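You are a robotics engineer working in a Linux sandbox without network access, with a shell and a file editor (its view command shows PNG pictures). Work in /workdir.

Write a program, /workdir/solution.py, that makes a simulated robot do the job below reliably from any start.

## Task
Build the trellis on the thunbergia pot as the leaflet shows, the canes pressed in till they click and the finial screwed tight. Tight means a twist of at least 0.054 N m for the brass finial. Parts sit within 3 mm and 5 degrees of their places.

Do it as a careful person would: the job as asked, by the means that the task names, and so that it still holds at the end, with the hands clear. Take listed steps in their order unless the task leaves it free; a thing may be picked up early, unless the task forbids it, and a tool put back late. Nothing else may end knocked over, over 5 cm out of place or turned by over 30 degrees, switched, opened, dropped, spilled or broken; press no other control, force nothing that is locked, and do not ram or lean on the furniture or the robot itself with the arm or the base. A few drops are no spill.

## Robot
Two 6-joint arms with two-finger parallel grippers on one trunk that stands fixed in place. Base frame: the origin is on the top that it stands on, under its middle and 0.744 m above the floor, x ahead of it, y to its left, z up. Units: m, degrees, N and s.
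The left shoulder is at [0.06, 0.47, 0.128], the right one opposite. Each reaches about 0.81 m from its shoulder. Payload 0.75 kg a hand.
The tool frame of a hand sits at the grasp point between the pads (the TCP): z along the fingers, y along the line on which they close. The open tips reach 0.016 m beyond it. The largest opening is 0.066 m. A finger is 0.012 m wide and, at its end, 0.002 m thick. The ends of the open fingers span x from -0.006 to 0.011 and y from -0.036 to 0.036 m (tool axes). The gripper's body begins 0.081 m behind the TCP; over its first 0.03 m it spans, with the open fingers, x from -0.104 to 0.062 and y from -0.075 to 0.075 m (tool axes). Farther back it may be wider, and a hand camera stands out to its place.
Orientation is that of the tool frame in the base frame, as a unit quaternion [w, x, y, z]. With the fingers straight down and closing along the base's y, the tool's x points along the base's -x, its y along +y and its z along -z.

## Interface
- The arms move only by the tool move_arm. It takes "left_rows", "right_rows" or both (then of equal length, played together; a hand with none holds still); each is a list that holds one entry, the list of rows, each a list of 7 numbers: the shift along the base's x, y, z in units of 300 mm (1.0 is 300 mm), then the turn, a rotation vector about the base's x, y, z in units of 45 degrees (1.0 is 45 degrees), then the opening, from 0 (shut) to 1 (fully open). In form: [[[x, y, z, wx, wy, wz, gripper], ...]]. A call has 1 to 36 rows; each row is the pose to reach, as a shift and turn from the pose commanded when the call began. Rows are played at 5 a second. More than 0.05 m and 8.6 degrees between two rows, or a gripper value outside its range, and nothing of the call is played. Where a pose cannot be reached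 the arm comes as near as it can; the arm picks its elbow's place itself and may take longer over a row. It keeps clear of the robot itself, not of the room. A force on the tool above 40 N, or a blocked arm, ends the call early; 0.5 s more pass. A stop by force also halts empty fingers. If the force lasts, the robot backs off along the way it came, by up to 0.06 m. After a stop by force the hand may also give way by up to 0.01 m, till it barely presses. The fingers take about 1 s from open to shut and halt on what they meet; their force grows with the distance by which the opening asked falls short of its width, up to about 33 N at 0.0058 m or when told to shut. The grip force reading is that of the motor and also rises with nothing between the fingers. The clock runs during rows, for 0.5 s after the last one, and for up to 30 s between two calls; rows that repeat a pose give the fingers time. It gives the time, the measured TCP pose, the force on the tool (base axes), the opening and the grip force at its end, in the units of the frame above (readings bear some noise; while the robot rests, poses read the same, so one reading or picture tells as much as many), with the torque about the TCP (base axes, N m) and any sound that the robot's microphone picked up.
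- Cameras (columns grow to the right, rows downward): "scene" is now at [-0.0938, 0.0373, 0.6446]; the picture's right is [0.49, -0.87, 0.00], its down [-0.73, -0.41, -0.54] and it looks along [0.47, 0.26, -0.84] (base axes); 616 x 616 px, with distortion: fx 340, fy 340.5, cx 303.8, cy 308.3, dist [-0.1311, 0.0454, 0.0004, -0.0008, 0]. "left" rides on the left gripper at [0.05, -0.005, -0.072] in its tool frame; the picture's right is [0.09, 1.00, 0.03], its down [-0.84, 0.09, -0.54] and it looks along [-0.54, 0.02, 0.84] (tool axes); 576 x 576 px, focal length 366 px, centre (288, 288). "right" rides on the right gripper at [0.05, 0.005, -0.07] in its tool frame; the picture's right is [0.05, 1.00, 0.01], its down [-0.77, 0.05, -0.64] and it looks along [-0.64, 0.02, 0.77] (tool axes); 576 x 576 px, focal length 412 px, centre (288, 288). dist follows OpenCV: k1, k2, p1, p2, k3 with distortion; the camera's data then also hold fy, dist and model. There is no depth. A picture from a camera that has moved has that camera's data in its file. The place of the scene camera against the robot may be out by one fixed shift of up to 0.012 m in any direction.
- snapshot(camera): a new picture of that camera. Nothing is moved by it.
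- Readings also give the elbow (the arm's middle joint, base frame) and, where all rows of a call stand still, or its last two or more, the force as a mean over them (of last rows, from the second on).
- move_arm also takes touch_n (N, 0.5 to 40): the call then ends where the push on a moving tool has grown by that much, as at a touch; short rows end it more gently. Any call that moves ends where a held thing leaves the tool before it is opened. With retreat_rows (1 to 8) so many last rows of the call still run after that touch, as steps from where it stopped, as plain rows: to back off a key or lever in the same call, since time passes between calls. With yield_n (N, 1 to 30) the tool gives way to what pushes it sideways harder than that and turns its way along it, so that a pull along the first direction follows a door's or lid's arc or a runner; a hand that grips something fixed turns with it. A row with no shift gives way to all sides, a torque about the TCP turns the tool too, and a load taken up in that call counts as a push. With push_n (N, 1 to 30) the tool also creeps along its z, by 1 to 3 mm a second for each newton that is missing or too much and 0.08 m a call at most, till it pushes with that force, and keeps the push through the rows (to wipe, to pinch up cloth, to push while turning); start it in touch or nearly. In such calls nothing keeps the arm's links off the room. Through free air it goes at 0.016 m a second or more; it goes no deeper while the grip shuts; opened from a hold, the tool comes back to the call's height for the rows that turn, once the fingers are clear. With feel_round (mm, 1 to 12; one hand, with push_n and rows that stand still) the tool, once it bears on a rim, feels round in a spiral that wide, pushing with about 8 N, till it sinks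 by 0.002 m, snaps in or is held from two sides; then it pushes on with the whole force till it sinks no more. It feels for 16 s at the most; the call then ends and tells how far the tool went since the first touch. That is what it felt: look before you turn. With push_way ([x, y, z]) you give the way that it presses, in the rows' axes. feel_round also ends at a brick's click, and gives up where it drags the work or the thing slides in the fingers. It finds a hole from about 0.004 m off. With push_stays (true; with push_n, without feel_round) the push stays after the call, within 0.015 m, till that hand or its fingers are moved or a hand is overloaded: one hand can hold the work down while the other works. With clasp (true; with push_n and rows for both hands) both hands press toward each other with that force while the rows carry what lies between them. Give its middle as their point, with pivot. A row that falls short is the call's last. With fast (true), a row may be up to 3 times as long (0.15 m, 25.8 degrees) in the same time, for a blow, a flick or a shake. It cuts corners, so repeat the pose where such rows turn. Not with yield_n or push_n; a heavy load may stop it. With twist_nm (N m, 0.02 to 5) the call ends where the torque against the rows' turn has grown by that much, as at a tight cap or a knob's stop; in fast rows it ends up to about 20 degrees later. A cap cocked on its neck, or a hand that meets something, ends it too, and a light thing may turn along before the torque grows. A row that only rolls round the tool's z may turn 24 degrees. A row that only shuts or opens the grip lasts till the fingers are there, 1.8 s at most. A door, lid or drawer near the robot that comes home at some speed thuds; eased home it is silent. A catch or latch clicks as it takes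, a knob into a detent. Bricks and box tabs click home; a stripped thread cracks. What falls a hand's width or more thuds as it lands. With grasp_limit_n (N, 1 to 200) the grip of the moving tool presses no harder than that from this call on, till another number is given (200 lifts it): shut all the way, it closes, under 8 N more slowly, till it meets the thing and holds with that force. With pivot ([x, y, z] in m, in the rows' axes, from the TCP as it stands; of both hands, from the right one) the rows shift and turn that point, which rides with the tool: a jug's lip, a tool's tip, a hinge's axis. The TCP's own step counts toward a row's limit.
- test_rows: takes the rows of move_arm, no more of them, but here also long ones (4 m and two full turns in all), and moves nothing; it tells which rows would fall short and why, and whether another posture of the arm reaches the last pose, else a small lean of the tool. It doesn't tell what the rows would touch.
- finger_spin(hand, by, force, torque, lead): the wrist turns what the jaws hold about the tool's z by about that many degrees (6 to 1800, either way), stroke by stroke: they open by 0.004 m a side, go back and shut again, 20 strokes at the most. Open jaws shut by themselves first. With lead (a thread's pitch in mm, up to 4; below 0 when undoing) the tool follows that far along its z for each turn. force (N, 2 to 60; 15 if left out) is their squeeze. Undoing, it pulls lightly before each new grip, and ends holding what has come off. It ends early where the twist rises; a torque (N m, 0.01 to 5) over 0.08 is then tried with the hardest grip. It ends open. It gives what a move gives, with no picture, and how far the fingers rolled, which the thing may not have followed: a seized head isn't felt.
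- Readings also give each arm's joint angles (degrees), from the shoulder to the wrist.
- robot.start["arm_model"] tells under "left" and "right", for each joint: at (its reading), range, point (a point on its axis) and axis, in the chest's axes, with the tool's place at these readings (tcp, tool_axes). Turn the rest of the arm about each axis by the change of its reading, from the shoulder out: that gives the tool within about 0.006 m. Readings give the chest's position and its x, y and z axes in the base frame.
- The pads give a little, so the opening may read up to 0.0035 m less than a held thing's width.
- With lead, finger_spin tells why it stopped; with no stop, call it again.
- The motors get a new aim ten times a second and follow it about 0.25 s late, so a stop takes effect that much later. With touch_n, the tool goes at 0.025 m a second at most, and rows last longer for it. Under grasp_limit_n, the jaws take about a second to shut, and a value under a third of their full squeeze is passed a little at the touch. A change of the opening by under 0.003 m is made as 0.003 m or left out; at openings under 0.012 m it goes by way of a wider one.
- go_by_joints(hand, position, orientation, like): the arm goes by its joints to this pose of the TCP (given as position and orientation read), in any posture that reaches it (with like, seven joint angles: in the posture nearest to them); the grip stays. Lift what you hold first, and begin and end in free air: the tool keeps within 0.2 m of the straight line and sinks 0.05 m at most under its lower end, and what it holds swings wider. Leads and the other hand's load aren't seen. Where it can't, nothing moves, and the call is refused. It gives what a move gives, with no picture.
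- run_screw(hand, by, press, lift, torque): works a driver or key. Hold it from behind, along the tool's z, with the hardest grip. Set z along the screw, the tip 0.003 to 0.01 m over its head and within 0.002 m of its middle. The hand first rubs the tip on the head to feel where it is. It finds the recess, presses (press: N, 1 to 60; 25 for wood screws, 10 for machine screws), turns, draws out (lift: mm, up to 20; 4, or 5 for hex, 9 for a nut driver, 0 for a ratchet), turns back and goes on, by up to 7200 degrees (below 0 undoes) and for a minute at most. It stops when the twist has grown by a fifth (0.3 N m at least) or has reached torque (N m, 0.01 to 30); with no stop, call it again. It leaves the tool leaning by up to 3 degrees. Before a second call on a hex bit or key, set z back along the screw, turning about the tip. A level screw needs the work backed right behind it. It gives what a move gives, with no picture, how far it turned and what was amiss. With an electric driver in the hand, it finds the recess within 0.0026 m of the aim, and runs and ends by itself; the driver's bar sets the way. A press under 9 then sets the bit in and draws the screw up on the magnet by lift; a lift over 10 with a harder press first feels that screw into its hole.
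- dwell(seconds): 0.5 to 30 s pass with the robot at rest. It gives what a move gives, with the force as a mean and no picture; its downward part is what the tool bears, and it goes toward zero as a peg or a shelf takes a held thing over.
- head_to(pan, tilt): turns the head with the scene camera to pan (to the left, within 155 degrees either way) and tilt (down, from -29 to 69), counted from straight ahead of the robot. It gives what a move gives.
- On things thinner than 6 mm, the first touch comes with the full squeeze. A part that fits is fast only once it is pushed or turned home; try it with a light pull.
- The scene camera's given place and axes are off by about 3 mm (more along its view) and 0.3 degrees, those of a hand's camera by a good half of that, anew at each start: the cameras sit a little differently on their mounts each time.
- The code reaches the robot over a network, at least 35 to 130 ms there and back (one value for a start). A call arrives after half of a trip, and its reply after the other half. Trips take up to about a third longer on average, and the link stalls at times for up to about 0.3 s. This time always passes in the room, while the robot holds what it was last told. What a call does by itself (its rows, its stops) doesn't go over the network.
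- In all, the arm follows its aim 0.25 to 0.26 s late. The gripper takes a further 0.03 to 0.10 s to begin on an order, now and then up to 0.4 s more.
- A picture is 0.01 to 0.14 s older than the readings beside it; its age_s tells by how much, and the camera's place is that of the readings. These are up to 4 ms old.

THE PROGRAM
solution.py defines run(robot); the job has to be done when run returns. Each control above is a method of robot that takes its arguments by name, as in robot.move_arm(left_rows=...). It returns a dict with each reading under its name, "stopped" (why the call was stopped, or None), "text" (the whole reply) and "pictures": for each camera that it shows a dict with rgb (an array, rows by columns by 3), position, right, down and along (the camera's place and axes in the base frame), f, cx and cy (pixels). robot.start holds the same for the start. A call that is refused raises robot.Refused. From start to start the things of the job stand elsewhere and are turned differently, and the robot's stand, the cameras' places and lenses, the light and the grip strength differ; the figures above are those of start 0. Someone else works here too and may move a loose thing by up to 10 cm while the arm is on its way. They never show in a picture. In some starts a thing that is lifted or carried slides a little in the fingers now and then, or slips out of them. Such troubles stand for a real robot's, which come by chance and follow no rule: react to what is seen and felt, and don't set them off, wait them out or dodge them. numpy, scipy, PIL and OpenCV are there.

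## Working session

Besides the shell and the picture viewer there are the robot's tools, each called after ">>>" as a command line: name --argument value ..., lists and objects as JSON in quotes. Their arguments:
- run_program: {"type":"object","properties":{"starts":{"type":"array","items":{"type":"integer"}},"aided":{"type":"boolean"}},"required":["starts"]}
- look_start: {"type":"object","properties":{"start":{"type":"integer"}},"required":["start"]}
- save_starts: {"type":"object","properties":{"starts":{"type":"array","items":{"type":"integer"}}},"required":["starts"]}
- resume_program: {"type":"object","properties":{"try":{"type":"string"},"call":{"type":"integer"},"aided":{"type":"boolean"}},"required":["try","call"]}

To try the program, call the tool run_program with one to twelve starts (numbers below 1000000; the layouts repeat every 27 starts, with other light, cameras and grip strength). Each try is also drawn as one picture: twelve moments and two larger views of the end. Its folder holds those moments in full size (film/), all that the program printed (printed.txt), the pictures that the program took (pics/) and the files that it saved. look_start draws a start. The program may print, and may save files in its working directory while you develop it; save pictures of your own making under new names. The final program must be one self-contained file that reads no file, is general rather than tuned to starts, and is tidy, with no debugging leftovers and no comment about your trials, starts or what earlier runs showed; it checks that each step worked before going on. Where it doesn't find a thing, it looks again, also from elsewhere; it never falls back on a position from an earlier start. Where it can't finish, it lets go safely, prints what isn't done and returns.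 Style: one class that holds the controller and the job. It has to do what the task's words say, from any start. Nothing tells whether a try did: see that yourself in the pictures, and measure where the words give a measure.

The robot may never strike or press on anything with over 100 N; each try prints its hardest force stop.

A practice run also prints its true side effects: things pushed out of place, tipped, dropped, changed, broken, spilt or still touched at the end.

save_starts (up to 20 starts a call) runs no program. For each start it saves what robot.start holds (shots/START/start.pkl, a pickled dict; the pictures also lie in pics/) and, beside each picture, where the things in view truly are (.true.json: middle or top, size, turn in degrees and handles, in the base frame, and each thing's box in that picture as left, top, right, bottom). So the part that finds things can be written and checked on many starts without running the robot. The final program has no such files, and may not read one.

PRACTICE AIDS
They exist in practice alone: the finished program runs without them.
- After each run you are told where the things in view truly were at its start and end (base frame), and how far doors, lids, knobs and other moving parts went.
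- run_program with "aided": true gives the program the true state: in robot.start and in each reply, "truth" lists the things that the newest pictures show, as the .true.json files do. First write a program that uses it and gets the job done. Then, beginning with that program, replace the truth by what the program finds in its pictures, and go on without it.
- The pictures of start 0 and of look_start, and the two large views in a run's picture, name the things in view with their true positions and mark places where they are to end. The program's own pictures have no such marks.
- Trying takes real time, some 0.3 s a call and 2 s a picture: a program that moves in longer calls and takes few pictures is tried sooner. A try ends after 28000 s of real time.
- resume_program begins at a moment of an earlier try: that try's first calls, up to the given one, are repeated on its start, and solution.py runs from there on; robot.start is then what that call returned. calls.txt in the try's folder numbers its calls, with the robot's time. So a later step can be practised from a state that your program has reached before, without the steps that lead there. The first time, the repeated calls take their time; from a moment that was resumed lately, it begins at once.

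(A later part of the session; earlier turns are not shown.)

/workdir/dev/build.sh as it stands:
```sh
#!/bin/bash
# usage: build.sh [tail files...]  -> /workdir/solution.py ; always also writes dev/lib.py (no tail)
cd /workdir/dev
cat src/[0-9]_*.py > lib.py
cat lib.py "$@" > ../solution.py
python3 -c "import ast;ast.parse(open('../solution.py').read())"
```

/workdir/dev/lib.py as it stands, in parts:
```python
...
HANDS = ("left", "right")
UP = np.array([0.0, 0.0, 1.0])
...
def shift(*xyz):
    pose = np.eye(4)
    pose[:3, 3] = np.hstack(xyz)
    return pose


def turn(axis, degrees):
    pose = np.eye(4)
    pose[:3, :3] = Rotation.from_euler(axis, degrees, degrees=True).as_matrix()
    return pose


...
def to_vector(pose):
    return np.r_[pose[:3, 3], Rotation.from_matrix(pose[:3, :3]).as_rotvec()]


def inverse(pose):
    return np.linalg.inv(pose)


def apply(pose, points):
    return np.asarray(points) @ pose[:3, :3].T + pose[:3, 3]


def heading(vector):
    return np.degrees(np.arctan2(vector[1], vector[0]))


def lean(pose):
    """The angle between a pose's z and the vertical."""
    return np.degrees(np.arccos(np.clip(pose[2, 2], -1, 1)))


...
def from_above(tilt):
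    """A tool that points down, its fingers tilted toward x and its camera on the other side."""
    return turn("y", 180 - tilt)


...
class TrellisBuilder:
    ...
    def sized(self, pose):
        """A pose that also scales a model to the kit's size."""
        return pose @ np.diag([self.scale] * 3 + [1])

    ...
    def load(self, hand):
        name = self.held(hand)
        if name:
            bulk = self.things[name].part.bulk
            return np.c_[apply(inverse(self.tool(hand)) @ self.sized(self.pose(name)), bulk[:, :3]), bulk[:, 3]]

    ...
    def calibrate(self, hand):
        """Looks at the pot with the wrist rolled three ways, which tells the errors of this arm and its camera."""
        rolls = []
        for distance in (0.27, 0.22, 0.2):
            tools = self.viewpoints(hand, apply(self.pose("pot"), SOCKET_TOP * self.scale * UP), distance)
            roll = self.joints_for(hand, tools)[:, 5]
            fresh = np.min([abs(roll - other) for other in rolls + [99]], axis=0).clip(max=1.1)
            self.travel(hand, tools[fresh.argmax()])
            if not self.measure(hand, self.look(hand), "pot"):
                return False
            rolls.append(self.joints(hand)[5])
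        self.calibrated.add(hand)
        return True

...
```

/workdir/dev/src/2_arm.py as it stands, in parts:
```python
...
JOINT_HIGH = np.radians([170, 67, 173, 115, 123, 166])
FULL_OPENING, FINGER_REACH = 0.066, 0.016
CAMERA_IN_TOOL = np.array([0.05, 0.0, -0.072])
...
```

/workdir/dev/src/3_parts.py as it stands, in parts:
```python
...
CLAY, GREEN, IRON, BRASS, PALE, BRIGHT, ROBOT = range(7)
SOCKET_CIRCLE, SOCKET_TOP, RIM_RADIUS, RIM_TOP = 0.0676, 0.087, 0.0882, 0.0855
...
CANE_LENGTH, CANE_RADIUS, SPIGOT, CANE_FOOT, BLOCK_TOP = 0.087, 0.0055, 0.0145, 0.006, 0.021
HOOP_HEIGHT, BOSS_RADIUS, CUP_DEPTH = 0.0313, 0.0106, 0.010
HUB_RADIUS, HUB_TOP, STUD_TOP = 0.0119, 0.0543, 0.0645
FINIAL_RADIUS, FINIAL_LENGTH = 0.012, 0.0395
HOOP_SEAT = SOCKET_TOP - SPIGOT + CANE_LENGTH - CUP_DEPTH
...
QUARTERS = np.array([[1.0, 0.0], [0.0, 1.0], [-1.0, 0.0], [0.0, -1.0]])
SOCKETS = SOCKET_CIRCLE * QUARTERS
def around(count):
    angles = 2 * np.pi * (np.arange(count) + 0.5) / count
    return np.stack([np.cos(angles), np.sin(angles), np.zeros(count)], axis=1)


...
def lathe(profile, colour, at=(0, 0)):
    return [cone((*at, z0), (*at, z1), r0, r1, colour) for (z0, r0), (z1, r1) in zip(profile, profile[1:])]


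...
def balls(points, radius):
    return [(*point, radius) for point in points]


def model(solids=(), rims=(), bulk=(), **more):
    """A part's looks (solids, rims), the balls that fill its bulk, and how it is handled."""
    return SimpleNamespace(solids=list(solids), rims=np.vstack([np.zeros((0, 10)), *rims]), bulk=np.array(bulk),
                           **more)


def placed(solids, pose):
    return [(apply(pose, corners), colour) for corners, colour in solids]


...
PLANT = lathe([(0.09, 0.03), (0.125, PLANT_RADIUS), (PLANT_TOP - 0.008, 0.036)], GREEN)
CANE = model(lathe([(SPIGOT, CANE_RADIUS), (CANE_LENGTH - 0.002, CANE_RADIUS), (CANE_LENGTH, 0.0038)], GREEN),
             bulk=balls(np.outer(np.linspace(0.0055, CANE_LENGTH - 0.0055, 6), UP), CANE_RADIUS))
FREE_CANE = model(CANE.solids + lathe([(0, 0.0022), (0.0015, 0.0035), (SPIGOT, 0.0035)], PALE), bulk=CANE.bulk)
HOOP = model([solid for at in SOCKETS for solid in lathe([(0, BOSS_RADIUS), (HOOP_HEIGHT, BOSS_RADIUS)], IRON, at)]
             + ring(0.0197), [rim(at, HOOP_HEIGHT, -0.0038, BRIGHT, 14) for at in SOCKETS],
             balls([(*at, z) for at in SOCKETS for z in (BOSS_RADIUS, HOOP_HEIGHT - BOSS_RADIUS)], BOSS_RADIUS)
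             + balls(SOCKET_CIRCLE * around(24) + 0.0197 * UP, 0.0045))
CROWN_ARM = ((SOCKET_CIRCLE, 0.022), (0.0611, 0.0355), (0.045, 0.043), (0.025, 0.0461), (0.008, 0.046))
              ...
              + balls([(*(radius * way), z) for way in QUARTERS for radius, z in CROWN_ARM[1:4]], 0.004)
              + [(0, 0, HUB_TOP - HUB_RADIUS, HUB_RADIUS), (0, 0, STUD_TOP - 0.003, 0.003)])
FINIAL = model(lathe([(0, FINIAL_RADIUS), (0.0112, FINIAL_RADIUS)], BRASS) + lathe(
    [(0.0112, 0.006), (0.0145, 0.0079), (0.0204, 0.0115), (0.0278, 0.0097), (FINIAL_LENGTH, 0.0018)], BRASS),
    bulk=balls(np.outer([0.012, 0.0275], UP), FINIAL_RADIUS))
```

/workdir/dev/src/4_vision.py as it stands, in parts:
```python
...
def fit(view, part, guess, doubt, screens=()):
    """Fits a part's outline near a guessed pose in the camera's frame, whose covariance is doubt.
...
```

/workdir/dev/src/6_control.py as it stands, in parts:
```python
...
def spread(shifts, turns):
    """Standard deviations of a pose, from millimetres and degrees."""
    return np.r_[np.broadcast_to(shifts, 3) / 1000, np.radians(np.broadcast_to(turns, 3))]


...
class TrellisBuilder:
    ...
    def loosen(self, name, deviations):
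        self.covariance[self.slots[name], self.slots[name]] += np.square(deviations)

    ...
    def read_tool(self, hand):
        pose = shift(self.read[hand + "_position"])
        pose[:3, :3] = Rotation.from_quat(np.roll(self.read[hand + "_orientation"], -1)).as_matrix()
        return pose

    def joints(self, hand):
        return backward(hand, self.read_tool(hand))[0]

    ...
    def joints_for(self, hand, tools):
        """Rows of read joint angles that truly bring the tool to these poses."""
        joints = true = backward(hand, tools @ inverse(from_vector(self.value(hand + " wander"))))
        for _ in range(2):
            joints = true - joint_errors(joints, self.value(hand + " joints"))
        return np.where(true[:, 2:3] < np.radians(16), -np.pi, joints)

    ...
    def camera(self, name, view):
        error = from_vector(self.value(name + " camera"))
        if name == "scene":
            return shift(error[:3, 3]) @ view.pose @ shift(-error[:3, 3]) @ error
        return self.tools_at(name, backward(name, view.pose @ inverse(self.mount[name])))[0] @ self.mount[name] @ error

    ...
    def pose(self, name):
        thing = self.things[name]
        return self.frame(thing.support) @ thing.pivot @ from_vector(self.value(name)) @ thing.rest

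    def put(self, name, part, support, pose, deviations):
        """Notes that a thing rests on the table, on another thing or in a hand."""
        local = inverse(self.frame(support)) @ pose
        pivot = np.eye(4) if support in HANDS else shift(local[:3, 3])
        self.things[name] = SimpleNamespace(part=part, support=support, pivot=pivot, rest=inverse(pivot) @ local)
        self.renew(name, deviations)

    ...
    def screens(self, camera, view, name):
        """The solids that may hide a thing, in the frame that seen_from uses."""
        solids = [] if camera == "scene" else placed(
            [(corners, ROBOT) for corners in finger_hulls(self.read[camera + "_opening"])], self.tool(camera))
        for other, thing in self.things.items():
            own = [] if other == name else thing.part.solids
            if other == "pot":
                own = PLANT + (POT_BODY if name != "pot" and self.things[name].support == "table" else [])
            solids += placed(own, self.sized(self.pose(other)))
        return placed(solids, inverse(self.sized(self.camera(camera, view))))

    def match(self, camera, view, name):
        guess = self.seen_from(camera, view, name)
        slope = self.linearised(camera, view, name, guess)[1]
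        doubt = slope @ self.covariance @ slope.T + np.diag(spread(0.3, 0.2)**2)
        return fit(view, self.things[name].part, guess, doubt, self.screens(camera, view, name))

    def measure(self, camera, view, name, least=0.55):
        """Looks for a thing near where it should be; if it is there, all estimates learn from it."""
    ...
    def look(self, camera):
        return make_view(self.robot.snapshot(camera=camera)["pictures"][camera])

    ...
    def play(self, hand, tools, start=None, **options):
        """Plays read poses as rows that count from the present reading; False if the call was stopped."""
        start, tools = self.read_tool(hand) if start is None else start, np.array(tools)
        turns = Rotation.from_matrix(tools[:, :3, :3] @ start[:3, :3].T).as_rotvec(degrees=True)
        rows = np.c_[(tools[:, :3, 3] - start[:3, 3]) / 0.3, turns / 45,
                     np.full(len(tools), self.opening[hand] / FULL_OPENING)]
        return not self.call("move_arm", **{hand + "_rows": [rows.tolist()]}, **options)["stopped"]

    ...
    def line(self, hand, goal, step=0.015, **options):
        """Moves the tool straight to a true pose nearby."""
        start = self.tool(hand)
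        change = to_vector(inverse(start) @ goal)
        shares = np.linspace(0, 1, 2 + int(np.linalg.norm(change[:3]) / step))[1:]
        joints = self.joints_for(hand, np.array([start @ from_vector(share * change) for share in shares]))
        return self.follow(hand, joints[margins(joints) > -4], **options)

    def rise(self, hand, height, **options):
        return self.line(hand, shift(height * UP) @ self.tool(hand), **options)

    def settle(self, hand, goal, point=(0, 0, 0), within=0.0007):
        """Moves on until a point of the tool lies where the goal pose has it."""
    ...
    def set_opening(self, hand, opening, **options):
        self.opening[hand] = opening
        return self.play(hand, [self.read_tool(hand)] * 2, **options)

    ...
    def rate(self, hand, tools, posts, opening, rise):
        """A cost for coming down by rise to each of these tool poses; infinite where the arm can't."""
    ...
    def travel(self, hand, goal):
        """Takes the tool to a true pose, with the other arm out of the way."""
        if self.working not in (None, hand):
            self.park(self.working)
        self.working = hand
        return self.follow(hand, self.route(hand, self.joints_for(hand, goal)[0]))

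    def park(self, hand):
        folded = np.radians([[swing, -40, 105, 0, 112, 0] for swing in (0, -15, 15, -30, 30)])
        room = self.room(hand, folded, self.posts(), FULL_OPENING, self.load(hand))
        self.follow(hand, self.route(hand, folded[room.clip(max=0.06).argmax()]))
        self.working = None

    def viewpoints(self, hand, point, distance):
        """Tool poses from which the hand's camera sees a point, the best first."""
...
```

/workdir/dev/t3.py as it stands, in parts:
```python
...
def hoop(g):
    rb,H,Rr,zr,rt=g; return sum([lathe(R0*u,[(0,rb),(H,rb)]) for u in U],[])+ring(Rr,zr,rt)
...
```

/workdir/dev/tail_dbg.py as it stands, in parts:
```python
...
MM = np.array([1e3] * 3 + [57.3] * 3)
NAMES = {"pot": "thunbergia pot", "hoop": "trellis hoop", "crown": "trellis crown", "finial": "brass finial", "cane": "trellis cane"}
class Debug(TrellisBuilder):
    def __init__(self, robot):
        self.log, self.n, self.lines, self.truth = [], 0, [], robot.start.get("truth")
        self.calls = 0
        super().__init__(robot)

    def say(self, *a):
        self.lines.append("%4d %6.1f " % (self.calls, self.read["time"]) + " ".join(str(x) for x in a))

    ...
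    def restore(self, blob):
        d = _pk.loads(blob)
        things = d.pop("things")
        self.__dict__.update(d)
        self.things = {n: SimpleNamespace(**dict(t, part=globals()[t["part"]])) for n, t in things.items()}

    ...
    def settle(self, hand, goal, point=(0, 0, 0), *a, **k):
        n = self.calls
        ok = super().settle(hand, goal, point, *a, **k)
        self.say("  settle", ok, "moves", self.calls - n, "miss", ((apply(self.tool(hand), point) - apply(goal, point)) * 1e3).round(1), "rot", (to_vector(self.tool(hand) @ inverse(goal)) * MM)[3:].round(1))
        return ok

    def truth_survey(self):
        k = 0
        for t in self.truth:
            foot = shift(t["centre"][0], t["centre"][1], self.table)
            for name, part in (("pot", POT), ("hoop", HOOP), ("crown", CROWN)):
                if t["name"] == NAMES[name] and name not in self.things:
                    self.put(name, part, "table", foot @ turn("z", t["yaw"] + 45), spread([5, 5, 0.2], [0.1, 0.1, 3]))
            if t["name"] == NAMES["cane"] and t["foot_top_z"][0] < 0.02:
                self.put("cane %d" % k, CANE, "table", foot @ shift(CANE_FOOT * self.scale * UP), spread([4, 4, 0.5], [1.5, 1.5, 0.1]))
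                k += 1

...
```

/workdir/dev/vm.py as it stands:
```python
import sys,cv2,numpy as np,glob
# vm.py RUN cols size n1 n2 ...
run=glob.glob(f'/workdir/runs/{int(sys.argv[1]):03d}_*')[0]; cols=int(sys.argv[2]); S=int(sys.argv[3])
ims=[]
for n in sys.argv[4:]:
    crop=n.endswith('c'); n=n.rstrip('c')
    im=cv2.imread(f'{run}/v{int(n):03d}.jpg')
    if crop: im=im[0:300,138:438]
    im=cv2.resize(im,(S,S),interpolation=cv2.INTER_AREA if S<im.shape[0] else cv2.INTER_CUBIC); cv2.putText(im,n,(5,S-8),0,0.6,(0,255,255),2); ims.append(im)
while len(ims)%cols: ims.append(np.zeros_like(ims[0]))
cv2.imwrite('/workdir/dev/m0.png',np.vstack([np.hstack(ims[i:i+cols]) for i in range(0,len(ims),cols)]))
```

```bash
cd /workdir/dev; python3 - <<'EOF'
p='src/3_parts.py'; s=open(p).read()
s=s.replace('''def placed(solids''','''def grip(hold, tilt, facing=0, depth=0.0, cost=0.0):
    """A way to hold a part: the point between the pads, and the tool's pose from there."""
    return SimpleNamespace(hold=np.array(hold), cost=cost + abs(tilt) / 20,
                           tool=turn("z", facing) @ from_above(tilt) @ shift(-PAD_MIDDLE, 0, -depth))


def placed(solids''')
a=s.index("CANE = model"); b=s.index("HOOP = model")
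s=s[:a]+'''CANE = model(lathe([(SPIGOT, CANE_RADIUS), (CANE_LENGTH - 0.002, CANE_RADIUS), (CANE_LENGTH, 0.0036)], GREEN)
             + [solid for z in (0.030, 0.056) for solid in lathe([(z - 0.001, 0.0061), (z + 0.001, 0.0061)], GREEN)],
             bulk=balls(np.outer(np.linspace(0.0055, CANE_LENGTH - 0.0055, 6), UP), CANE_RADIUS),
             width=2 * CANE_RADIUS, spins=range(0, 360, 15),
             grips=[grip(0.07 * UP, tilt, depth=0.002) for tilt in (0, 10, 20, 30, 40)])
SPIGOT_SOLIDS = lathe([(0, 0.0022), (0.0015, 0.0035), (SPIGOT, 0.0035)], PALE)
'''+s[b:]
s=s.replace('''             + balls(SOCKET_CIRCLE * around(24) + 0.0197 * UP, 0.0045))''','''             + balls(SOCKET_CIRCLE * around(24) + 0.0197 * UP, 0.0045),
             width=2 * BOSS_RADIUS, spins=range(0, 360, 90),
             grips=[grip((SOCKET_CIRCLE, 0, 0.024), tilt, facing) for tilt in (0, 15, 30) for facing in (90, -90)])''')
s=s.replace('''(0, 0, STUD_TOP - 0.003, 0.003)])''','''(0, 0, STUD_TOP - 0.003, 0.003)],
              width=2 * HUB_RADIUS, spins=range(0, 360, 90),
              grips=[grip(0.047 * UP, tilt, 45, 0.007) for tilt in (0, 10, 20, 30)])''')
s=s.replace('''    bulk=balls(np.outer([0.012, 0.0275], UP), FINIAL_RADIUS))''','''    bulk=balls(np.outer([0.012, 0.0275], UP), FINIAL_RADIUS), width=2 * FINIAL_RADIUS, spins=range(0, 360, 15),
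    grips=[grip(0.012 * UP, tilt, depth=0.008) for tilt in (0, 4, 8, 12, 16, 20)])
LEVEL_GRIPS = [grip(0.013 * UP, 90, depth=0.008)]
SLANTED_GRIPS = [grip(0.013 * UP, tilt, depth=0.009) for tilt in (50, -40)]''')
open(p,'w').write(s)
p='src/2_arm.py'; s=open(p).read()
s=s.replace("FULL_OPENING, FINGER_REACH = 0.066, 0.016","FULL_OPENING, FINGER_REACH, PAD_MIDDLE = 0.066, 0.016, 0.0025")
open(p,'w').write(s)
p='src/6_control.py'; s=open(p).read()
s=s.replace('''        return fit(view, self.things[name].part, guess, doubt, self.screens(camera, view, name))''','''        part = self.things[name].part
        if part is CANE and (self.things[name].support in HANDS or lean(self.pose(name)) > 30):
            part = model(CANE.solids + SPIGOT_SOLIDS, bulk=CANE.bulk)
        return fit(view, part, guess, doubt, self.screens(camera, view, name))''')
open(p,'w').write(s)
EOF
cat > src/7_job.py <<'EOF'
    def holds(self, part, grips):
        """Tool poses in a part's frame, for each grip and each spin about the part's axis."""
        return np.array([[turn("z", spin) @ shift(self.scale * way.hold) @ way.tool for spin in part.spins]
                         for way in grips])

    def grip_costs(self, name, poses, grips, placing):
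        """For each hand, pose, grip and spin, the cost of holding a thing there."""
        part = self.things[name].part
        tools = np.reshape(poses, (-1, 1, 1, 4, 4)) @ self.holds(part, grips)
        posts, opening = self.posts([name]), self.scale * part.width + (0.008 if placing else 0.018)
        return np.array([self.rate(hand, tools.reshape(-1, 4, 4), posts, opening, 0.04).reshape(tools.shape[:3])
                         for hand in HANDS])

    def plan(self, name, grips, placing):
        """The cheapest hand, grip and spin for taking a thing, given the cost of placing it by hand and grip."""
        costs = self.grip_costs(name, self.pose(name), grips, False)[:, 0] + placing[:, :, None]
        costs += np.array([way.cost for way in grips])[:, None]
        costs += np.array([0.3 * (hand != self.working) + 0.5 * (hand not in self.calibrated)
                           for hand in HANDS])[:, None, None]
        hand, way, spin = np.unravel_index(costs.argmin(), costs.shape)
        return SimpleNamespace(cost=costs.min(), hand=HANDS[hand], grip=grips[way],
                               spin=self.things[name].part.spins[spin])

    # Handling

    def calibrate(self, hand):
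        """Looks at the pot with the wrist rolled three ways, which tells the errors of this arm and its camera."""
        rolls = []
        for distance in (0.27, 0.22, 0.2):
            tools = self.viewpoints(hand, apply(self.pose("pot"), SOCKET_TOP * self.scale * UP), distance)
            roll = self.joints_for(hand, tools)[:, 5]
            fresh = np.min([abs(roll - other) for other in rolls + [99]], axis=0).clip(max=1.1)
            self.travel(hand, tools[fresh.argmax()])
            if not self.measure(hand, self.look(hand), "pot"):
                return False
            rolls.append(self.joints(hand)[5])
        self.calibrated.add(hand)
        return True

    def take(self, name, plan):
        """Picks a thing up; False if it isn't where it was seen or doesn't stay in the fingers."""
        hand, part = plan.hand, self.things[name].part
        if hand not in self.calibrated and not self.calibrate(hand):
            return False
        hold = turn("z", plan.spin) @ shift(self.scale * plan.grip.hold)

        def goal(height):
            return shift(height * UP) @ self.pose(name) @ hold @ plan.grip.tool

        self.opening[hand] = self.scale * part.width + 0.018
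        self.travel(hand, goal(0.05))
        self.loosen(name, spread([2, 2, 0], [0, 0, 2]))
        if not self.measure(hand, self.look(hand), name):
            return False
        if not (self.settle(hand, goal(0.04), within=0.002) and self.line(hand, goal(0))):
            return False
        self.measure(hand, self.look(hand), name)
        if not self.settle(hand, goal(0), within=0.0012):
            return False
        self.set_opening(hand, 0.0)
        held = inverse(self.tool(hand)) @ self.pose(name) @ hold
        # The pads have centred the part and laid its axis flat between them.
        held[:3, :3] = Rotation.align_vectors(held[:3, 2] * [1, 0, 1], held[:3, 2])[0].as_matrix() @ held[:3, :3]
        held[1, 3] = 0
        self.put(name, part, hand, self.tool(hand) @ held @ inverse(hold), spread([1, 0.2, 1], [0.6, 2, 1]))
        self.rise(hand, 0.045)
        return self.measure(hand, self.look(hand), name)

    def bring(self, hand, seat, support, clear):
        """Brings the held thing over its seat, a function that gives a pose, till it hangs clear above it."""
        name = self.held(hand)

        def goal(height, spin):
            return shift(height * UP) @ seat() @ turn("z", spin) @ inverse(self.pose(name)) @ self.tool(hand)

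        spins = self.things[name].part.spins
        tools = np.array([goal(0, spin) for spin in spins])
        costs = self.rate(hand, tools, self.posts(), self.read[hand + "_opening"] + 0.008, 0.04)
        spin = spins[(costs + 0.1 * abs(self.joints_for(hand, tools) - self.joints(hand)).max(axis=1)).argmin()]
        self.travel(hand, goal(clear + 0.025, spin))
        for height in (0.012, 0.0):
            view = self.look(hand)
            self.measure(hand, view, name)
            for other in support:
                self.measure(hand, view, other)
            foot = (inverse(self.tool(hand)) @ self.pose(name))[:3, 3]
            self.settle(hand, goal(clear + height, spin), foot, 0.0015 if height else 0.0007)
        return lambda height: goal(height, spin)

    def push(self, hand, force, seconds=2.0, **options):
        """Presses straight down; True if something clicked."""
        self.play(hand, [self.read_tool(hand)] * int(5 * seconds), push_n=force, push_way=[0, 0, -1], **options)
        self.way[hand] = np.zeros(6)
        return any(sound in self.read["text"] for sound in ("snap", "click"))

    def release(self, hand, support, deviations, pose=None):
        name = self.held(hand)
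        part = self.things[name].part
        self.put(name, part, support, self.pose(name) if pose is None else pose, deviations)
        self.set_opening(hand, self.scale * part.width + 0.008)
        self.rise(hand, 0.045)

    def press(self, hand, spot, force):
        """Presses on a spot, given as a function, with the shut fingertips; True if something clicked."""
        tilts = np.repeat([0, 10, 20, 30, 40], 24)
        tips = np.array([turn("z", 15 * index) @ from_above(tilt) @ shift(-PAD_MIDDLE - 0.0035 * (tilt > 0), 0, -FINGER_REACH)
                         for index, tilt in enumerate(tilts)])
        tools = shift(spot() + 0.006 * UP) @ tips
        costs = self.rate(hand, tools, self.posts(), 0.0, 0.015) + tilts / 15
        tip = tips[(costs + 0.5 * abs(self.joints_for(hand, tools) - self.joints(hand)).max(axis=1)).argmin()]
        self.set_opening(hand, 0.0)
        self.travel(hand, shift(spot() + 0.015 * UP) @ tip)
        self.look(hand)
        self.settle(hand, shift(spot() + 0.003 * UP) @ tip)
        self.line(hand, shift(spot() - 0.002 * UP) @ tip)
        clicked = self.push(hand, force, 3.0)
        self.look(hand)
        self.rise(hand, 0.02)
        return clicked

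    # The job

    def cane_seat(self, index):
        """Where a cane ends: the first four in the pot, the others in the hoop."""
        support, top = ("pot", SOCKET_TOP) if index < 4 else ("hoop", HOOP_HEIGHT)
        if support in self.things and (support == "pot" or self.things[support].support == "pot"):
            frame = self.pose(support)
        else:
            frame = self.seat(HOOP_SEAT)
        return frame @ shift(self.scale * np.r_[SOCKETS[index % 4], top - SPIGOT])

    def seat(self, height):
        return self.pose("pot") @ shift(self.scale * height * UP)

    def set_cane(self, index):
        loose = [name for name, thing in self.things.items() if thing.part is CANE and thing.support == "table"]
        placing = self.grip_costs(loose[0], [self.cane_seat(later) for later in range(index, 8)], CANE.grips, True).min(axis=3)
        plans = [self.plan(name, CANE.grips, placing[:, 0]) for name in loose]
        name, plan = min(zip(loose, plans), key=lambda pair: pair[1].cost)
        hand, support = plan.hand, "pot" if index < 4 else "hoop"
        if not self.take(name, plan):
            return False
        goal = self.bring(hand, lambda: self.cane_seat(index), ["pot", "hoop"][:1 + index // 4], self.scale * SPIGOT + 0.003)
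        self.line(hand, goal(0.004), step=0.004)
        clicked = self.push(hand, 10)
        self.release(hand, support, spread([0.3, 0.3, 2], [1, 1, 0.1]), self.cane_seat(index) @ turn("z", heading(self.pose(name)[:3, 0]) - heading(self.pose(support)[:3, 0])))
        view = self.look(hand)
        self.measure(hand, view, support)
        self.measure(hand, view, name)
        if not clicked:
            clicked = self.press(hand, lambda: apply(self.pose(name), self.scale * CANE_LENGTH * UP), 28)
        self.loosen("pot", spread([0.7, 0.7, 0], [0, 0, 0.5]))
        return clicked

    def set_ring(self, name, height):
        part = self.things[name].part
        plan = self.plan(name, part.grips, self.grip_costs(name, self.seat(height), part.grips, True).min(axis=3)[:, 0])
        hand = plan.hand
        if not self.take(name, plan):
            return False
        goal = self.bring(hand, lambda: self.seat(height), ["pot"], self.scale * CUP_DEPTH + 0.006)
        return hand, goal


def run(robot):
    TrellisBuilder(robot).build()
EOF
cat > exp4.py <<'EOF'


def experiment(s):
    s.truth_survey()
    for h in HANDS: s.park(h)
    v = s.look("scene")
    for n in ("pot", "hoop", "crown"): s.measure("scene", v, n)
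    for k in range(4):
        t = _tm.process_time()
        s.say("CANE", k, s.set_cane(k), "cpu %.1f" % (_tm.process_time() - t))
    hand, goal = s.set_ring("hoop", HOOP_SEAT)
    v = s.look("scene"); s.measure("scene", v, "pot"); s.measure("scene", v, "hoop")
    s.look(hand)
EOF
./build.sh tail_dbg.py exp4.py
```

```text
(no output)
```

>>> run_program --starts '[0]' --aided true

```text
start 0: the program ran to its end; ended at 275 s after 157 calls; force stops 0; side effects: tr hoop is still touched; picture: runs/011_start0/film.png
truly, at the start (base frame, m): thunbergia pot middle [0.242, 0.285, 0.088], turned -156.0 degrees; trellis hoop middle [0.448, 0.457, 0.012], turned -132.0 degrees; trellis crown middle [0.608, 0.329, 0.028], turned 143.0 degrees; trellis cane middle [0.125, 0.148, 0.045], turned 84.0 degrees; trellis cane middle [0.16, 0.1, 0.045], turned -147.0 degrees; trellis cane middle [0.194, 0.052, 0.045], turned 93.0 degrees; trellis cane middle [0.229, 0.005, 0.045], turned 106.0 degrees; trellis cane middle [0.078, 0.113, 0.045], turned -50.0 degrees; trellis cane middle [0.112, 0.065, 0.045], turned -164.0 degrees; trellis cane middle [0.147, 0.018, 0.045], turned 132.0 degrees; trellis cane middle [0.181, -0.03, 0.045], turned 164.0 degrees; brass finial middle [0.075, 0.318, 0.008], turned 59.0 degrees; cane block middle [0.153, 0.059, 0.007], turned -144.0 degrees
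truly, at the end (base frame, m): thunbergia pot middle [0.241, 0.284, 0.088], turned -155.0 degrees; trellis hoop middle [0.242, 0.284, 0.176], turned -155.0 degrees; trellis crown middle [0.608, 0.329, 0.028], turned 143.0 degrees; trellis cane middle [0.125, 0.149, 0.045], turned 84.0 degrees; trellis cane middle [0.159, 0.101, 0.045], turned -147.0 degrees; trellis cane middle [0.264, 0.347, 0.11], turned 166.0 degrees; trellis cane middle [0.219, 0.222, 0.11], turned -6.0 degrees; trellis cane middle [0.077, 0.114, 0.045], turned -50.0 degrees; trellis cane middle [0.112, 0.066, 0.045], turned -164.0 degrees; trellis cane middle [0.179, 0.307, 0.11], turned -69.0 degrees; brass finial middle [0.075, 0.318, 0.008], turned 59.0 degrees; cane block middle [0.153, 0.06, 0.007], turned -144.0 degrees
```

```bash
cd /workdir/runs/011_start0; cut -c1-5,13- trace.txt
```

```text
   3   v001 scene pot ok share 0.99 n 276 surprise 0.8 moved [ 6.3  2.2 15.3  0.1  0.2  0.2] | est-truth [ 1.4 -1.  -0.3] lean 0.0/0
   3   v001 scene hoop ok share 0.87 n 192 surprise 0.2 moved [-0.1  1.8 -0.2 -0.   0.1 -0.2] | est-truth [ 0.8 -0.2 -0.4] lean 0.0/0
   3   v001 scene crown ok share 0.92 n 183 surprise 0.2 moved [-0.4  1.6 -0.4 -0.1 -0.   0.2] | est-truth [ 0.2 -1.1 -0.1] lean 0.0/0
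   5   v002 left pot ok share 0.98 n 247 surprise 1.3 moved [-14.2  -3.1  -0.9  -0.8   1.9  -0.8] | est-truth [ 1.2 -0.5  1.1] lean 0.0/0
   7   v003 left pot ok share 0.89 n 229 surprise 1.2 moved [ 1.9 -0.5 -1.1 -0.2  0.1 -0.3] | est-truth [ 2.  -1.5  0.2] lean 0.0/0
  10   v004 left pot ok share 0.81 n 212 surprise 2.4 moved [ 0.3  1.1 -0.5 -0.3 -0.6  0. ] | est-truth [ 3.  -1.2  0.5] lean 0.1/0
  14   v005 left cane 3 ok share 0.96 n 90 surprise 1.1 moved [ 0.9 -1.7  1.8 -0.3  1.3  0.5] | est-truth [ 1.5 -1.2  0.6] lean 1.3/0
  15   settle True moves 1 miss [-0.5  0.1 -3.8] rot [0.1 0.2 0.2]
  17   v006 left cane 3 ok share 0.88 n 106 surprise 0.5 moved [ 0.3 -0.1 -0.2 -0.  -0.   0.1] | est-truth [ 1.6 -1.4  0.2] lean 1.3/0
  18   settle True moves 1 miss [-0.  -1.   0.7] rot [-0.1 -0.  -0.3]
  21   v007 left cane 3 ok share 0.79 n 76 surprise 0.9 moved [ 0.1  0.7  0.3  0.6 -0.1  0.1] | est-truth [ 2.  -1.4 -0.3] lean 1.6/1
  25   v008 left cane 3 ok share 0.75 n 75 surprise 1.8 moved [ 0.6 -0.2 -0.3 -0.1 -0.3 -0.2] | est-truth [ 2.8 -2.   0.2] lean 15.2/15
  25   v008 left pot ok share 0.86 n 88 surprise 1.2 moved [ 0.  -0.4  0.6 -0.2  0.2 -0.1] | est-truth [ 3.5 -1.9 -0.1] lean 0.1/0
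  26   settle True moves 1 miss [-0.7 -0.4  3. ] rot [ 0.3 -0.5 -0.4]
  27   v009 left cane 3 ok share 0.78 n 49 surprise 1.3 moved [ 0.1 -0.   0.3 -0.1 -0.  -0.2] | est-truth [ 3.8 -1.8  0.2] lean 0.4/0
  27   v009 left pot ok share 0.92 n 148 surprise 0.5 moved [-0.5 -0.2  0.3 -0.1  0.1  0. ] | est-truth [ 3.6 -1.8 -0.1] lean 0.1/0
  31   settle True moves 4 miss [ 0.1 -0.2  1.6] rot [-0.3 -0.3  0.3]
  33   call move_arm {'push_n': 10, 'push_way': [0, 0, -1]} stopped: None |  F [0.1, -0.8, 10.7] op 0.0103
  36   v010 left pot ok share 0.90 n 139 surprise 0.3 moved [-0.2 -0.1  0.1 -0.1  0.  -0. ] | est-truth [ 3.6 -1.9 -0.1] lean 0.1/0
  36   v010 left cane 3 ok share 0.94 n 58 surprise 3.3 moved [ 0.3  0.2  3.5 -0.1 -0.   0. ] | est-truth [ 3.2 -2.1  3.1] lean 0.2/0
  44   settle True moves 5 miss [-1.   0.1  0.9] rot [-0.1 -0.2 -0.2]
  46   call move_arm {'push_n': 28, 'push_way': [0, 0, -1]} stopped: None | heard: snap F [-4.1, 3.1, 27.7] op 0.0
  48 CANE 0 True cpu 3.4
  52   v013 left cane 7 ok share 0.92 n 76 surprise 0.8 moved [ 1.2 -1.3  0.5  0.1  1.   0.3] | est-truth [ 1.6 -1.4  0.2] lean 1.0/0
  54   settle True moves 2 miss [-0.2 -0.3 -0.6] rot [ 0.1  0.  -0. ]
  56   v014 left cane 7 ok share 0.72 n 78 surprise 0.2 moved [ 0.1 -0.2 -0.1 -0.1  0.  -0.1] | est-truth [ 1.7 -1.4  0.1] lean 1.0/0
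  60   settle True moves 4 miss [-0.2 -0.3 -2.3] rot [-0.1  0.4 -0.5]
  63   v015 left cane 7 ok share 0.63 n 52 surprise 0.7 moved [ 0.   0.1 -0.1  0.2  0.4  0.2] | est-truth [ 1.5 -0.8 -0.2] lean 1.7/1
  66   v016 left cane 7 ok share 0.84 n 70 surprise 1.7 moved [ 0.8 -0.6 -0.1 -0.3 -0.5  0.1] | est-truth [ 3.6 -1.  -1.5] lean 3.5/4
  66   v016 left pot ok share 0.99 n 142 surprise 4.9 moved [ 0.5 -0.4 -0.7 -0.   0.   1.1] | est-truth [ 4.3 -0.8  0.1] lean 0.1/0
  67   settle True moves 1 miss [-0.7  0.9 -0.1] rot [ 0.2 -0.2  0.2]
  68   v017 left cane 7 ok share 0.80 n 67 surprise 0.5 moved [-0.  -0.1  0.  -0.1 -0.1  0.1] | est-truth [ 2.9 -1.7 -0.3] lean 0.2/0
  68   v017 left pot ok share 0.97 n 107 surprise 0.3 moved [-0.  -0.1 -0.2  0.  -0.   0. ] | est-truth [ 4.3 -0.8  0.1] lean 0.1/0
  70   settle True moves 2 miss [ 0.2 -0.4 -0.2] rot [-0.1  0.1 -0.2]
  72   call move_arm {'push_n': 10, 'push_way': [0, 0, -1]} stopped: None |  F [1.4, -0.2, 12.1] op 0.0103
  75   v018 left pot ok share 0.96 n 108 surprise 0.6 moved [ 0.2  0.  -0.1 -0.   0.   0.1] | est-truth [ 4.3 -0.9  0.1] lean 0.1/0
  75   v018 left cane 7 ok share 0.88 n 72 surprise 0.9 moved [-0.1  0.2  0.7  0.5  0.6 -0. ] | est-truth [ 3.4 -1.3  0.2] lean 0.6/0
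  83   settle True moves 5 miss [ 0.2 -2.  -1.9] rot [ 0.1  0.1 -0.2]
  85   call move_arm {'push_n': 28, 'push_way': [0, 0, -1]} stopped: None | heard: snap F [-1.6, 1.3, 30.3] op 0.0
  87 CANE 1 True cpu 2.0
  90   v021 left cane 2 ok share 0.96 n 90 surprise 0.5 moved [ 0.9 -0.3  0.2 -0.1  0.9 -0.4] | est-truth [ 1.5 -1.3  0.4] lean 0.9/0
  91   settle True moves 1 miss [ 0.2 -0.2 -2.2] rot [0.1 0.2 0.1]
  93   v022 left cane 2 ok share 0.85 n 104 surprise 0.7 moved [ 0.1 -0.1  0.1  0.   0.2 -0.3] | est-truth [ 1.7 -1.4  0.3] lean 1.0/0
  94   settle True moves 1 miss [ 0.5 -0.2  0.4] rot [-0.   0.2 -0.1]
  97   v023 left cane 2 ok share 0.72 n 69 surprise 0.2 moved [ 0.4  0.3  0.   0.1 -0.3  0.1] | est-truth [ 1.6 -1.2  0.2] lean 0.7/0
 101   v024 left cane 2 ok share 0.73 n 37 surprise 1.2 moved [ 0.1 -0.1  0.5  0.   0.1 -0.1] | est-truth [ 3.2 -1.8  0. ] lean 0.6/1
 101   v024 left pot ok share 0.93 n 177 surprise 0.6 moved [ 0.4 -0.9 -0.1 -0.  -0.   0.1] | est-truth [ 3.8 -1.  -0.2] lean 0.1/0
 102   settle True moves 1 miss [0.6 0.3 1.4] rot [ 0.1 -0.2 -0. ]
 103   v025 left cane 2 ok share 0.81 n 55 surprise 2.7 moved [ 1.   0.   0.5 -0.  -0.5  0.2] | est-truth [ 3.9 -0.8  0.5] lean 0.7/1
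 103   v025 left pot ok share 0.90 n 137 surprise 0.4 moved [-0.3 -0.2 -0.1 -0.   0.   0. ] | est-truth [ 3.8 -1.  -0.1] lean 0.1/0
 108   settle True moves 5 miss [-0.6  0.5 -2.5] rot [-0.1  0.3 -0.1]
 110   call move_arm {'push_n': 10, 'push_way': [0, 0, -1]} stopped: None | heard: snap F [2.1, 1.7, 11.5] op 0.0103
 113   v026 left pot ok share 0.89 n 136 surprise 0.2 moved [ 0.  -0.2 -0.1  0.   0.  -0. ] | est-truth [ 3.7 -1.  -0.1] lean 0.1/0
 113   v026 left cane 2 ok share 0.93 n 57 surprise 2.4 moved [ 0.1 -0.   2.5 -0.2  0.9  0. ] | est-truth [ 3.3 -0.7  2.8] lean 0.9/0
 113 CANE 2 True cpu 1.7
 116   v027 left cane 6 ok share 0.88 n 80 surprise 0.6 moved [-0.1 -0.9  0.4 -0.2  0.9  0.4] | est-truth [ 1.6 -1.7  0.2] lean 0.9/0
 117   settle True moves 1 miss [-0.9  0.6 -1.7] rot [ 0.4  0.1 -0. ]
 119   v028 left cane 6 ok share 0.59 n 73 surprise 0.6 moved [ 0.4  0.1  0.4  0.   0.1 -0.1] | est-truth [ 1.9 -1.7  0.2] lean 0.9/0
 120   settle True moves 1 miss [ 0.4 -0.3  0.2] rot [-0.  -0.1 -0.1]
 123   v029 left cane 6 ok share 0.68 n 67 surprise 0.8 moved [ 0.   0.7  0.1  0.4 -0.3  0.1] | est-truth [ 1.9 -0.9  0.1] lean 1.0/1
 126   v030 left cane 6 ok share 0.82 n 45 surprise 10.3 moved [ 1.  -0.5  0.5 -0.2 -0.6 -0.2] | est-truth [ 3.9 -1.6  1.7] lean 2.6/3
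 126   v030 left pot ok share 0.90 n 161 surprise 0.4 moved [ 0.4  0.2  0.4  0.  -0.1  0. ] | est-truth [ 3.6 -0.9 -0.4] lean 0.1/0
 127   settle True moves 1 miss [-0.5 -0.3 -1.3] rot [0.2 0.3 0.1]
 128   v031 left cane 6 ok share 0.78 n 53 surprise 2.0 moved [-0.  -0.   0.7 -0.   0.2 -0.2] | est-truth [ 2.9 -1.   0.9] lean 0.4/0
 128   v031 left pot ok share 0.90 n 134 surprise 0.3 moved [ 0.3  0.   0.   0.  -0.1 -0.1] | est-truth [ 3.6 -0.9 -0.5] lean 0.1/0
 133   settle True moves 5 miss [ 0.3 -0.3 -1.1] rot [ 0.6  0.1 -0.4]
 135   call move_arm {'push_n': 10, 'push_way': [0, 0, -1]} stopped: None | heard: snap F [-2.7, 0.6, 11.9] op 0.0103
 138   v032 left pot ok share 0.89 n 127 surprise 0.1 moved [ 0.2  0.   0.1 -0.  -0.  -0. ] | est-truth [ 3.7 -0.9 -0.5] lean 0.1/0
 138   v032 left cane 6 ok share 0.97 n 57 surprise 2.3 moved [ 0.2  0.   2.5 -0.   0.8 -0. ] | est-truth [ 2.6 -1.3  2.6] lean 0.7/0
 138 CANE 3 True cpu 1.7
 141   v033 left hoop ok share 0.69 n 206 surprise 7.8 moved [-0.2  1.3 -2.1 -0.1  0.  -0.4] | est-truth [ 3.  -1.5 -1. ] lean 0.0/0
 142   settle True moves 1 miss [ 0.3 -0.3  1.4] rot [-0.  -0.1  0.1]
 144   v034 left hoop ok share 0.59 n 202 surprise 2.1 moved [-0.1 -0.3 -0.7 -0.   0.   0.1] | est-truth [ 2.8 -1.5 -1.3] lean 0.1/0
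 145   settle True moves 1 miss [ 0.2  0.9 -0.9] rot [ 0.   0.2 -0.2]
 148   v035 left hoop ok share 0.60 n 162 surprise 0.3 moved [-0.2  0.2 -0.1  0.   0.1 -0. ] | est-truth [ 2.8 -2.3 -1.7] lean 0.4/0
 151   v036 left hoop ok share 0.59 n 158 surprise 0.5 moved [ 0.  -0.1 -0.2 -0.1 -0.2 -0. ] | est-truth [ 3.  -0.9 -2. ] lean 0.5/1
 151   v036 left pot ok share 0.94 n 65 surprise 0.2 moved [ 0.2  0.4  0.2  0.  -0.   0. ] | est-truth [ 3.2 -0.7 -1.1] lean 0.1/0
 152   settle True moves 1 miss [ 0.4 -0.2  1.8] rot [-0.3 -0.1 -0.1]
 153   v037 left hoop ok share 0.62 n 169 surprise 0.9 moved [-0.   0.2 -0.  -0.  -0.1 -0. ] | est-truth [ 2.9 -0.8 -1.7] lean 0.4/0
 153   v037 left pot ok share 0.94 n 61 surprise 0.3 moved [ 0.   0.   0.2 -0.   0.  -0. ] | est-truth [ 3.2 -0.7 -1.1] lean 0.1/0
 155   settle True moves 2 miss [ 0.5 -0.   0.3] rot [ 0.3 -0.1 -0.1]
 156   v038 scene pot ok share 0.83 n 151 surprise 0.5 moved [ 0.5 -0.3  0.3 -0.   0.   0.1] | est-truth [ 3.1 -0.9 -1.2] lean 0.1/0
 156   v038 scene hoop ok share 0.56 n 169 surprise 0.4 moved [ 0.1  0.4 -0.4  0.1  0.  -0. ] | est-truth [ 3.  -1.1 -2.4] lean 0.2/1
 157 scale 0.9819 table -4.5
 157 left joints [-0.42 -0.21 -0.12  1.6  -1.43  0.37  0.65  1.76 -1.35] camera [-0.43  0.17  0.61 -0.16  0.04  0.03] slack [0.08 0.63 0.45 0.06 0.13 0.23]
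 157 right joints [0. 0. 0. 0. 0. 0. 0. 0. 0.] camera [0. 0. 0. 0. 0. 0.] slack [0.15 0.9  0.45 0.1  0.2  0.15]
```

```bash
cd /workdir/dev; python3 vm.py 11 4 480 10 11 12 28 33 34 35 36 37 38 39 26
```

```text
(no output)
```

View /workdir/dev/m0.png

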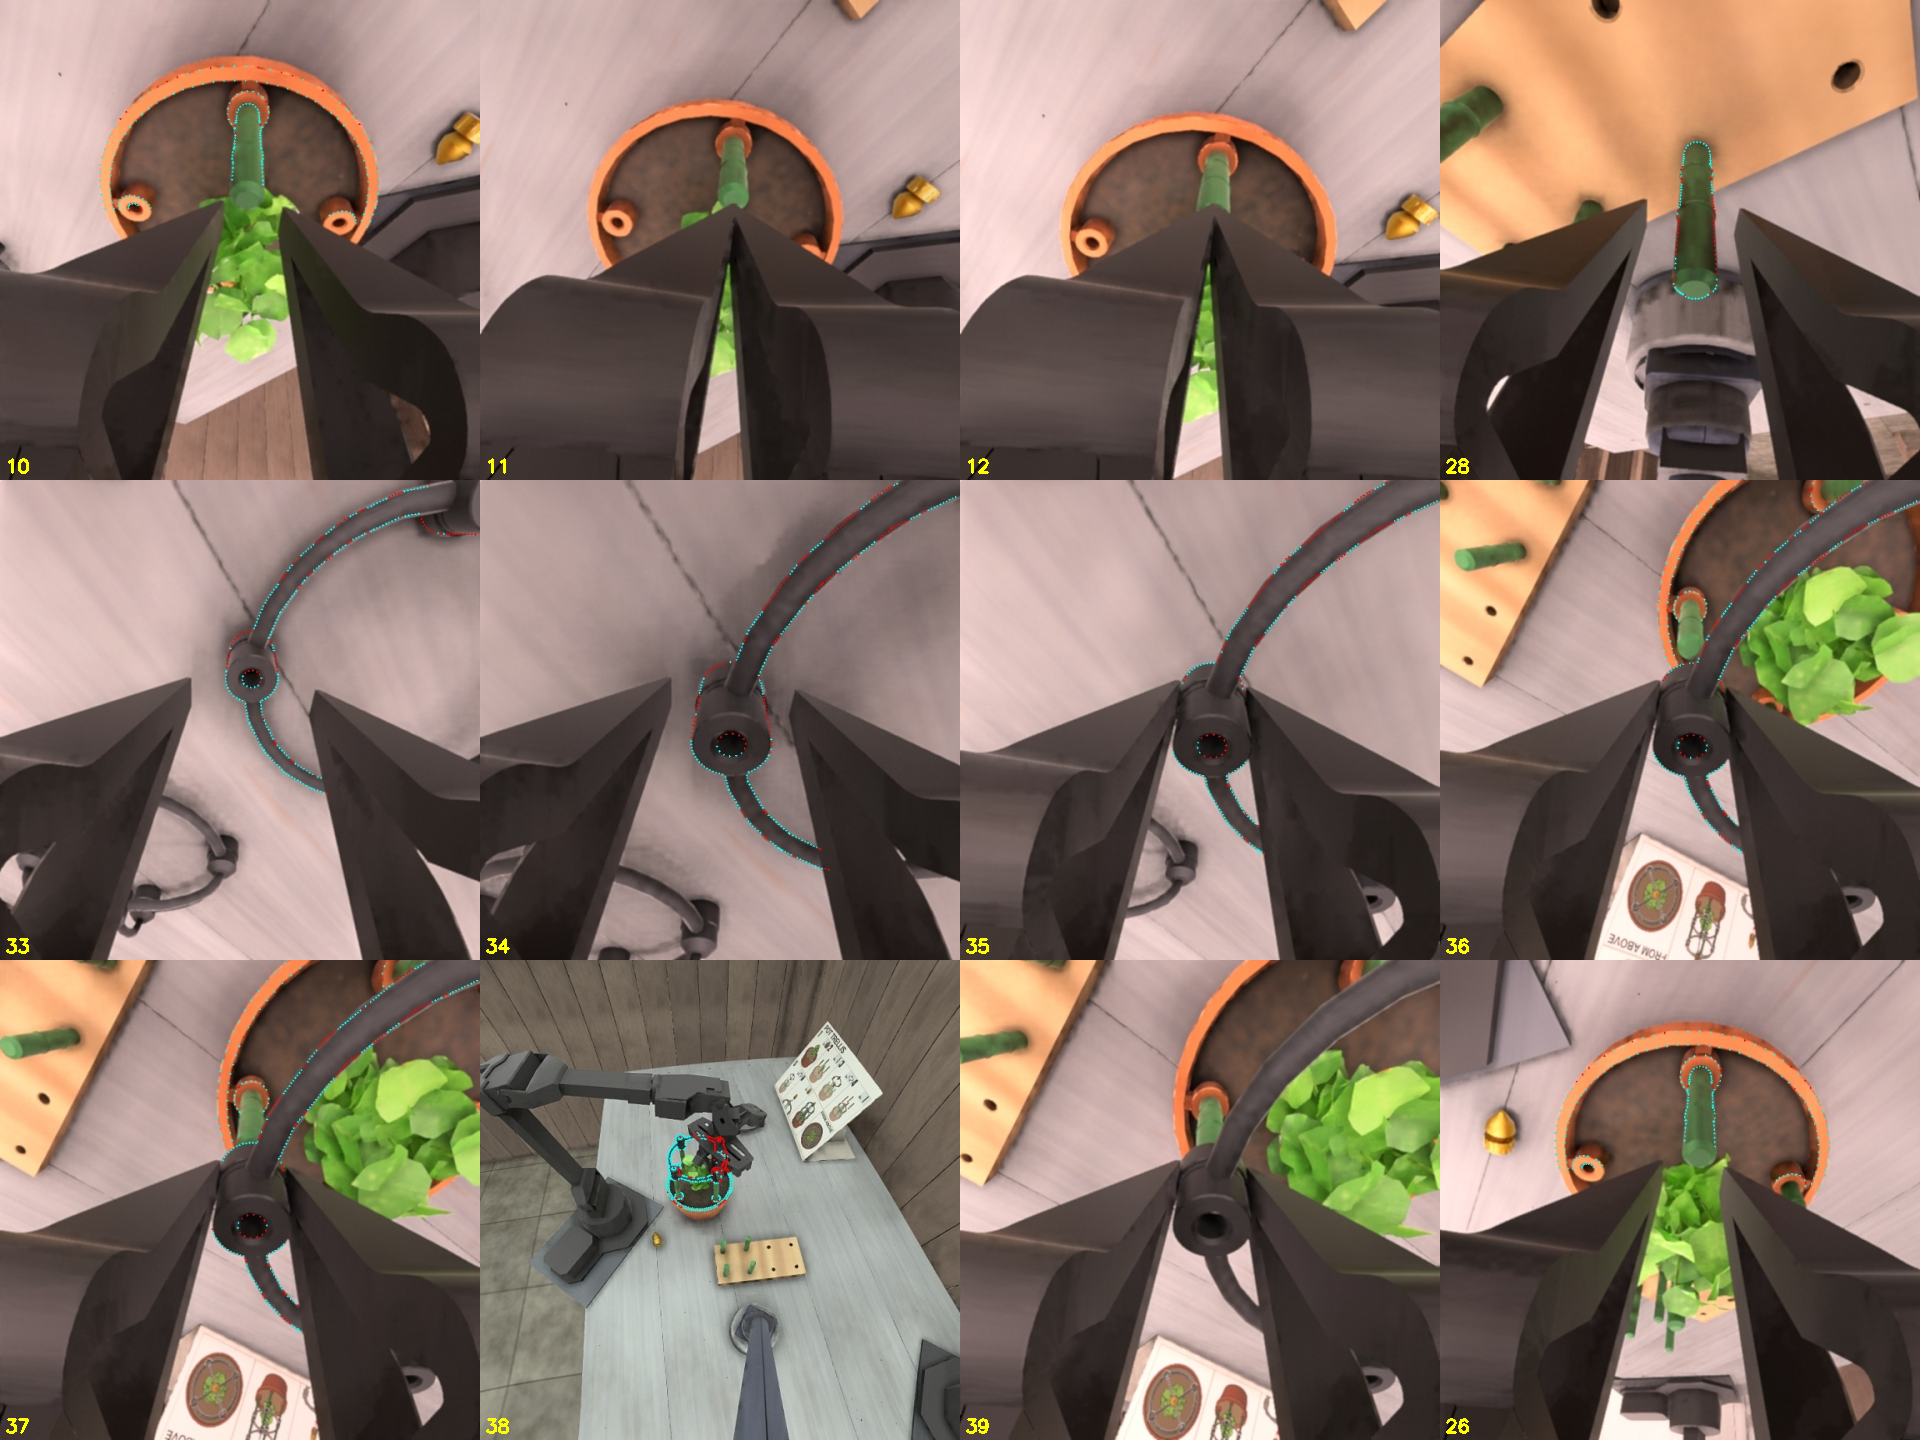

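```bash
cd /workdir/dev; cat > resume.py <<'EOF'
"""resume.py RUN K -> writes res_tail.py (state at picture K) and prints the call number"""
import sys,pickle,glob,base64,zlib
run=glob.glob(f'/workdir/runs/{int(sys.argv[1]):03d}_*')[0]; e=pickle.load(open(run+'/log.pkl','rb'))[int(sys.argv[2])-1]
open('res_tail.py','w').write('\n\nRESUME = "%s"\n'%base64.b64encode(zlib.compress(pickle.dumps((e[5],e[3])))).decode())
print(run.split('/')[-1],'call',pickle.loads(e[5])['calls'])
EOF
python3 - <<'EOF'
p='tail_dbg.py'; s=open(p).read()
s=s.replace('''        super().__init__(robot)
''','''        if "RESUME" in globals():
            import base64, zlib
            blob, self.read = _pk.loads(zlib.decompress(base64.b64decode(RESUME)))
            self.restore(blob)
            self.robot, self.n = robot, 0
        else:
            super().__init__(robot)
''')
s=s.replace('''        ok = super().settle(hand, goal, point, *a, **k)
''','''        self.misses = (goal, point, [])
        ok = super().settle(hand, goal, point, *a, **k)
        trail, self.misses = self.misses[2], None
''').replace('''"miss", ((apply(self.tool(hand), point) - apply(goal, point)) * 1e3).round(1), "rot"''','''"miss", *trail, "rot"''')
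s=s.replace('''    def truth_survey(''','''    def line(self, hand, goal, *a, **k):
        ok = super().line(hand, goal, *a, **k)
        if getattr(self, "misses", None):
            self.misses[2].append(((apply(self.tool(hand), self.misses[1]) - apply(goal, self.misses[1])) * 1e3).round(1))
        return ok

    def truth_survey(''')
open(p,'w').write(s)
EOF
python3 resume.py 11 39
cat > exp5.py <<'EOF'


def experiment(s):
    hand = "left"
    tr = lambda n: [(t["centre"], t["yaw"], t["tilt"]) for t in s.truth if t["name"] == NAMES[n]]
    rel = lambda n, h: (to_vector(inverse(s.seat(h)) @ s.pose(n)) * MM).round(1)
    s.say(rel("hoop", HOOP_SEAT))
    for _ in range(4):
        s.rise(hand, -0.004, step=0.004); s.say(rel("hoop", HOOP_SEAT), s.read["left_ft_force"])
    s.look("scene"); s.say(tr("hoop"))
    s.say(s.push(hand, 6), rel("hoop", HOOP_SEAT)); s.look("scene"); s.say(tr("hoop"))
    s.say(s.push(hand, 12), rel("hoop", HOOP_SEAT)); s.look("scene"); s.say(tr("hoop"))
    s.release(hand, "pot", spread([1, 1, 3], [1.5, 1.5, 1]))
    v = s.look(hand); s.measure(hand, v, "pot"); s.measure(hand, v, "hoop"); s.say(rel("hoop", HOOP_SEAT))
    for k in (0, 2, 1, 3):
        s.say("boss", k, s.press(hand, lambda: apply(s.sized(s.pose("hoop")), np.r_[SOCKETS[k], HOOP_HEIGHT] + 0.007 * np.r_[QUARTERS[k], 0]), 25))
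        s.look("scene"); s.say(tr("hoop"))
    s.park(hand)
    v = s.look("scene"); s.measure("scene", v, "pot"); s.loosen("hoop", spread([1, 1, 3], [1.5, 1.5, 1])); s.measure("scene", v, "hoop"); s.say(rel("hoop", HOOP_SEAT))
EOF
./build.sh tail_dbg.py res_tail.py exp5.py
```

```text
011_start0 call 157
```

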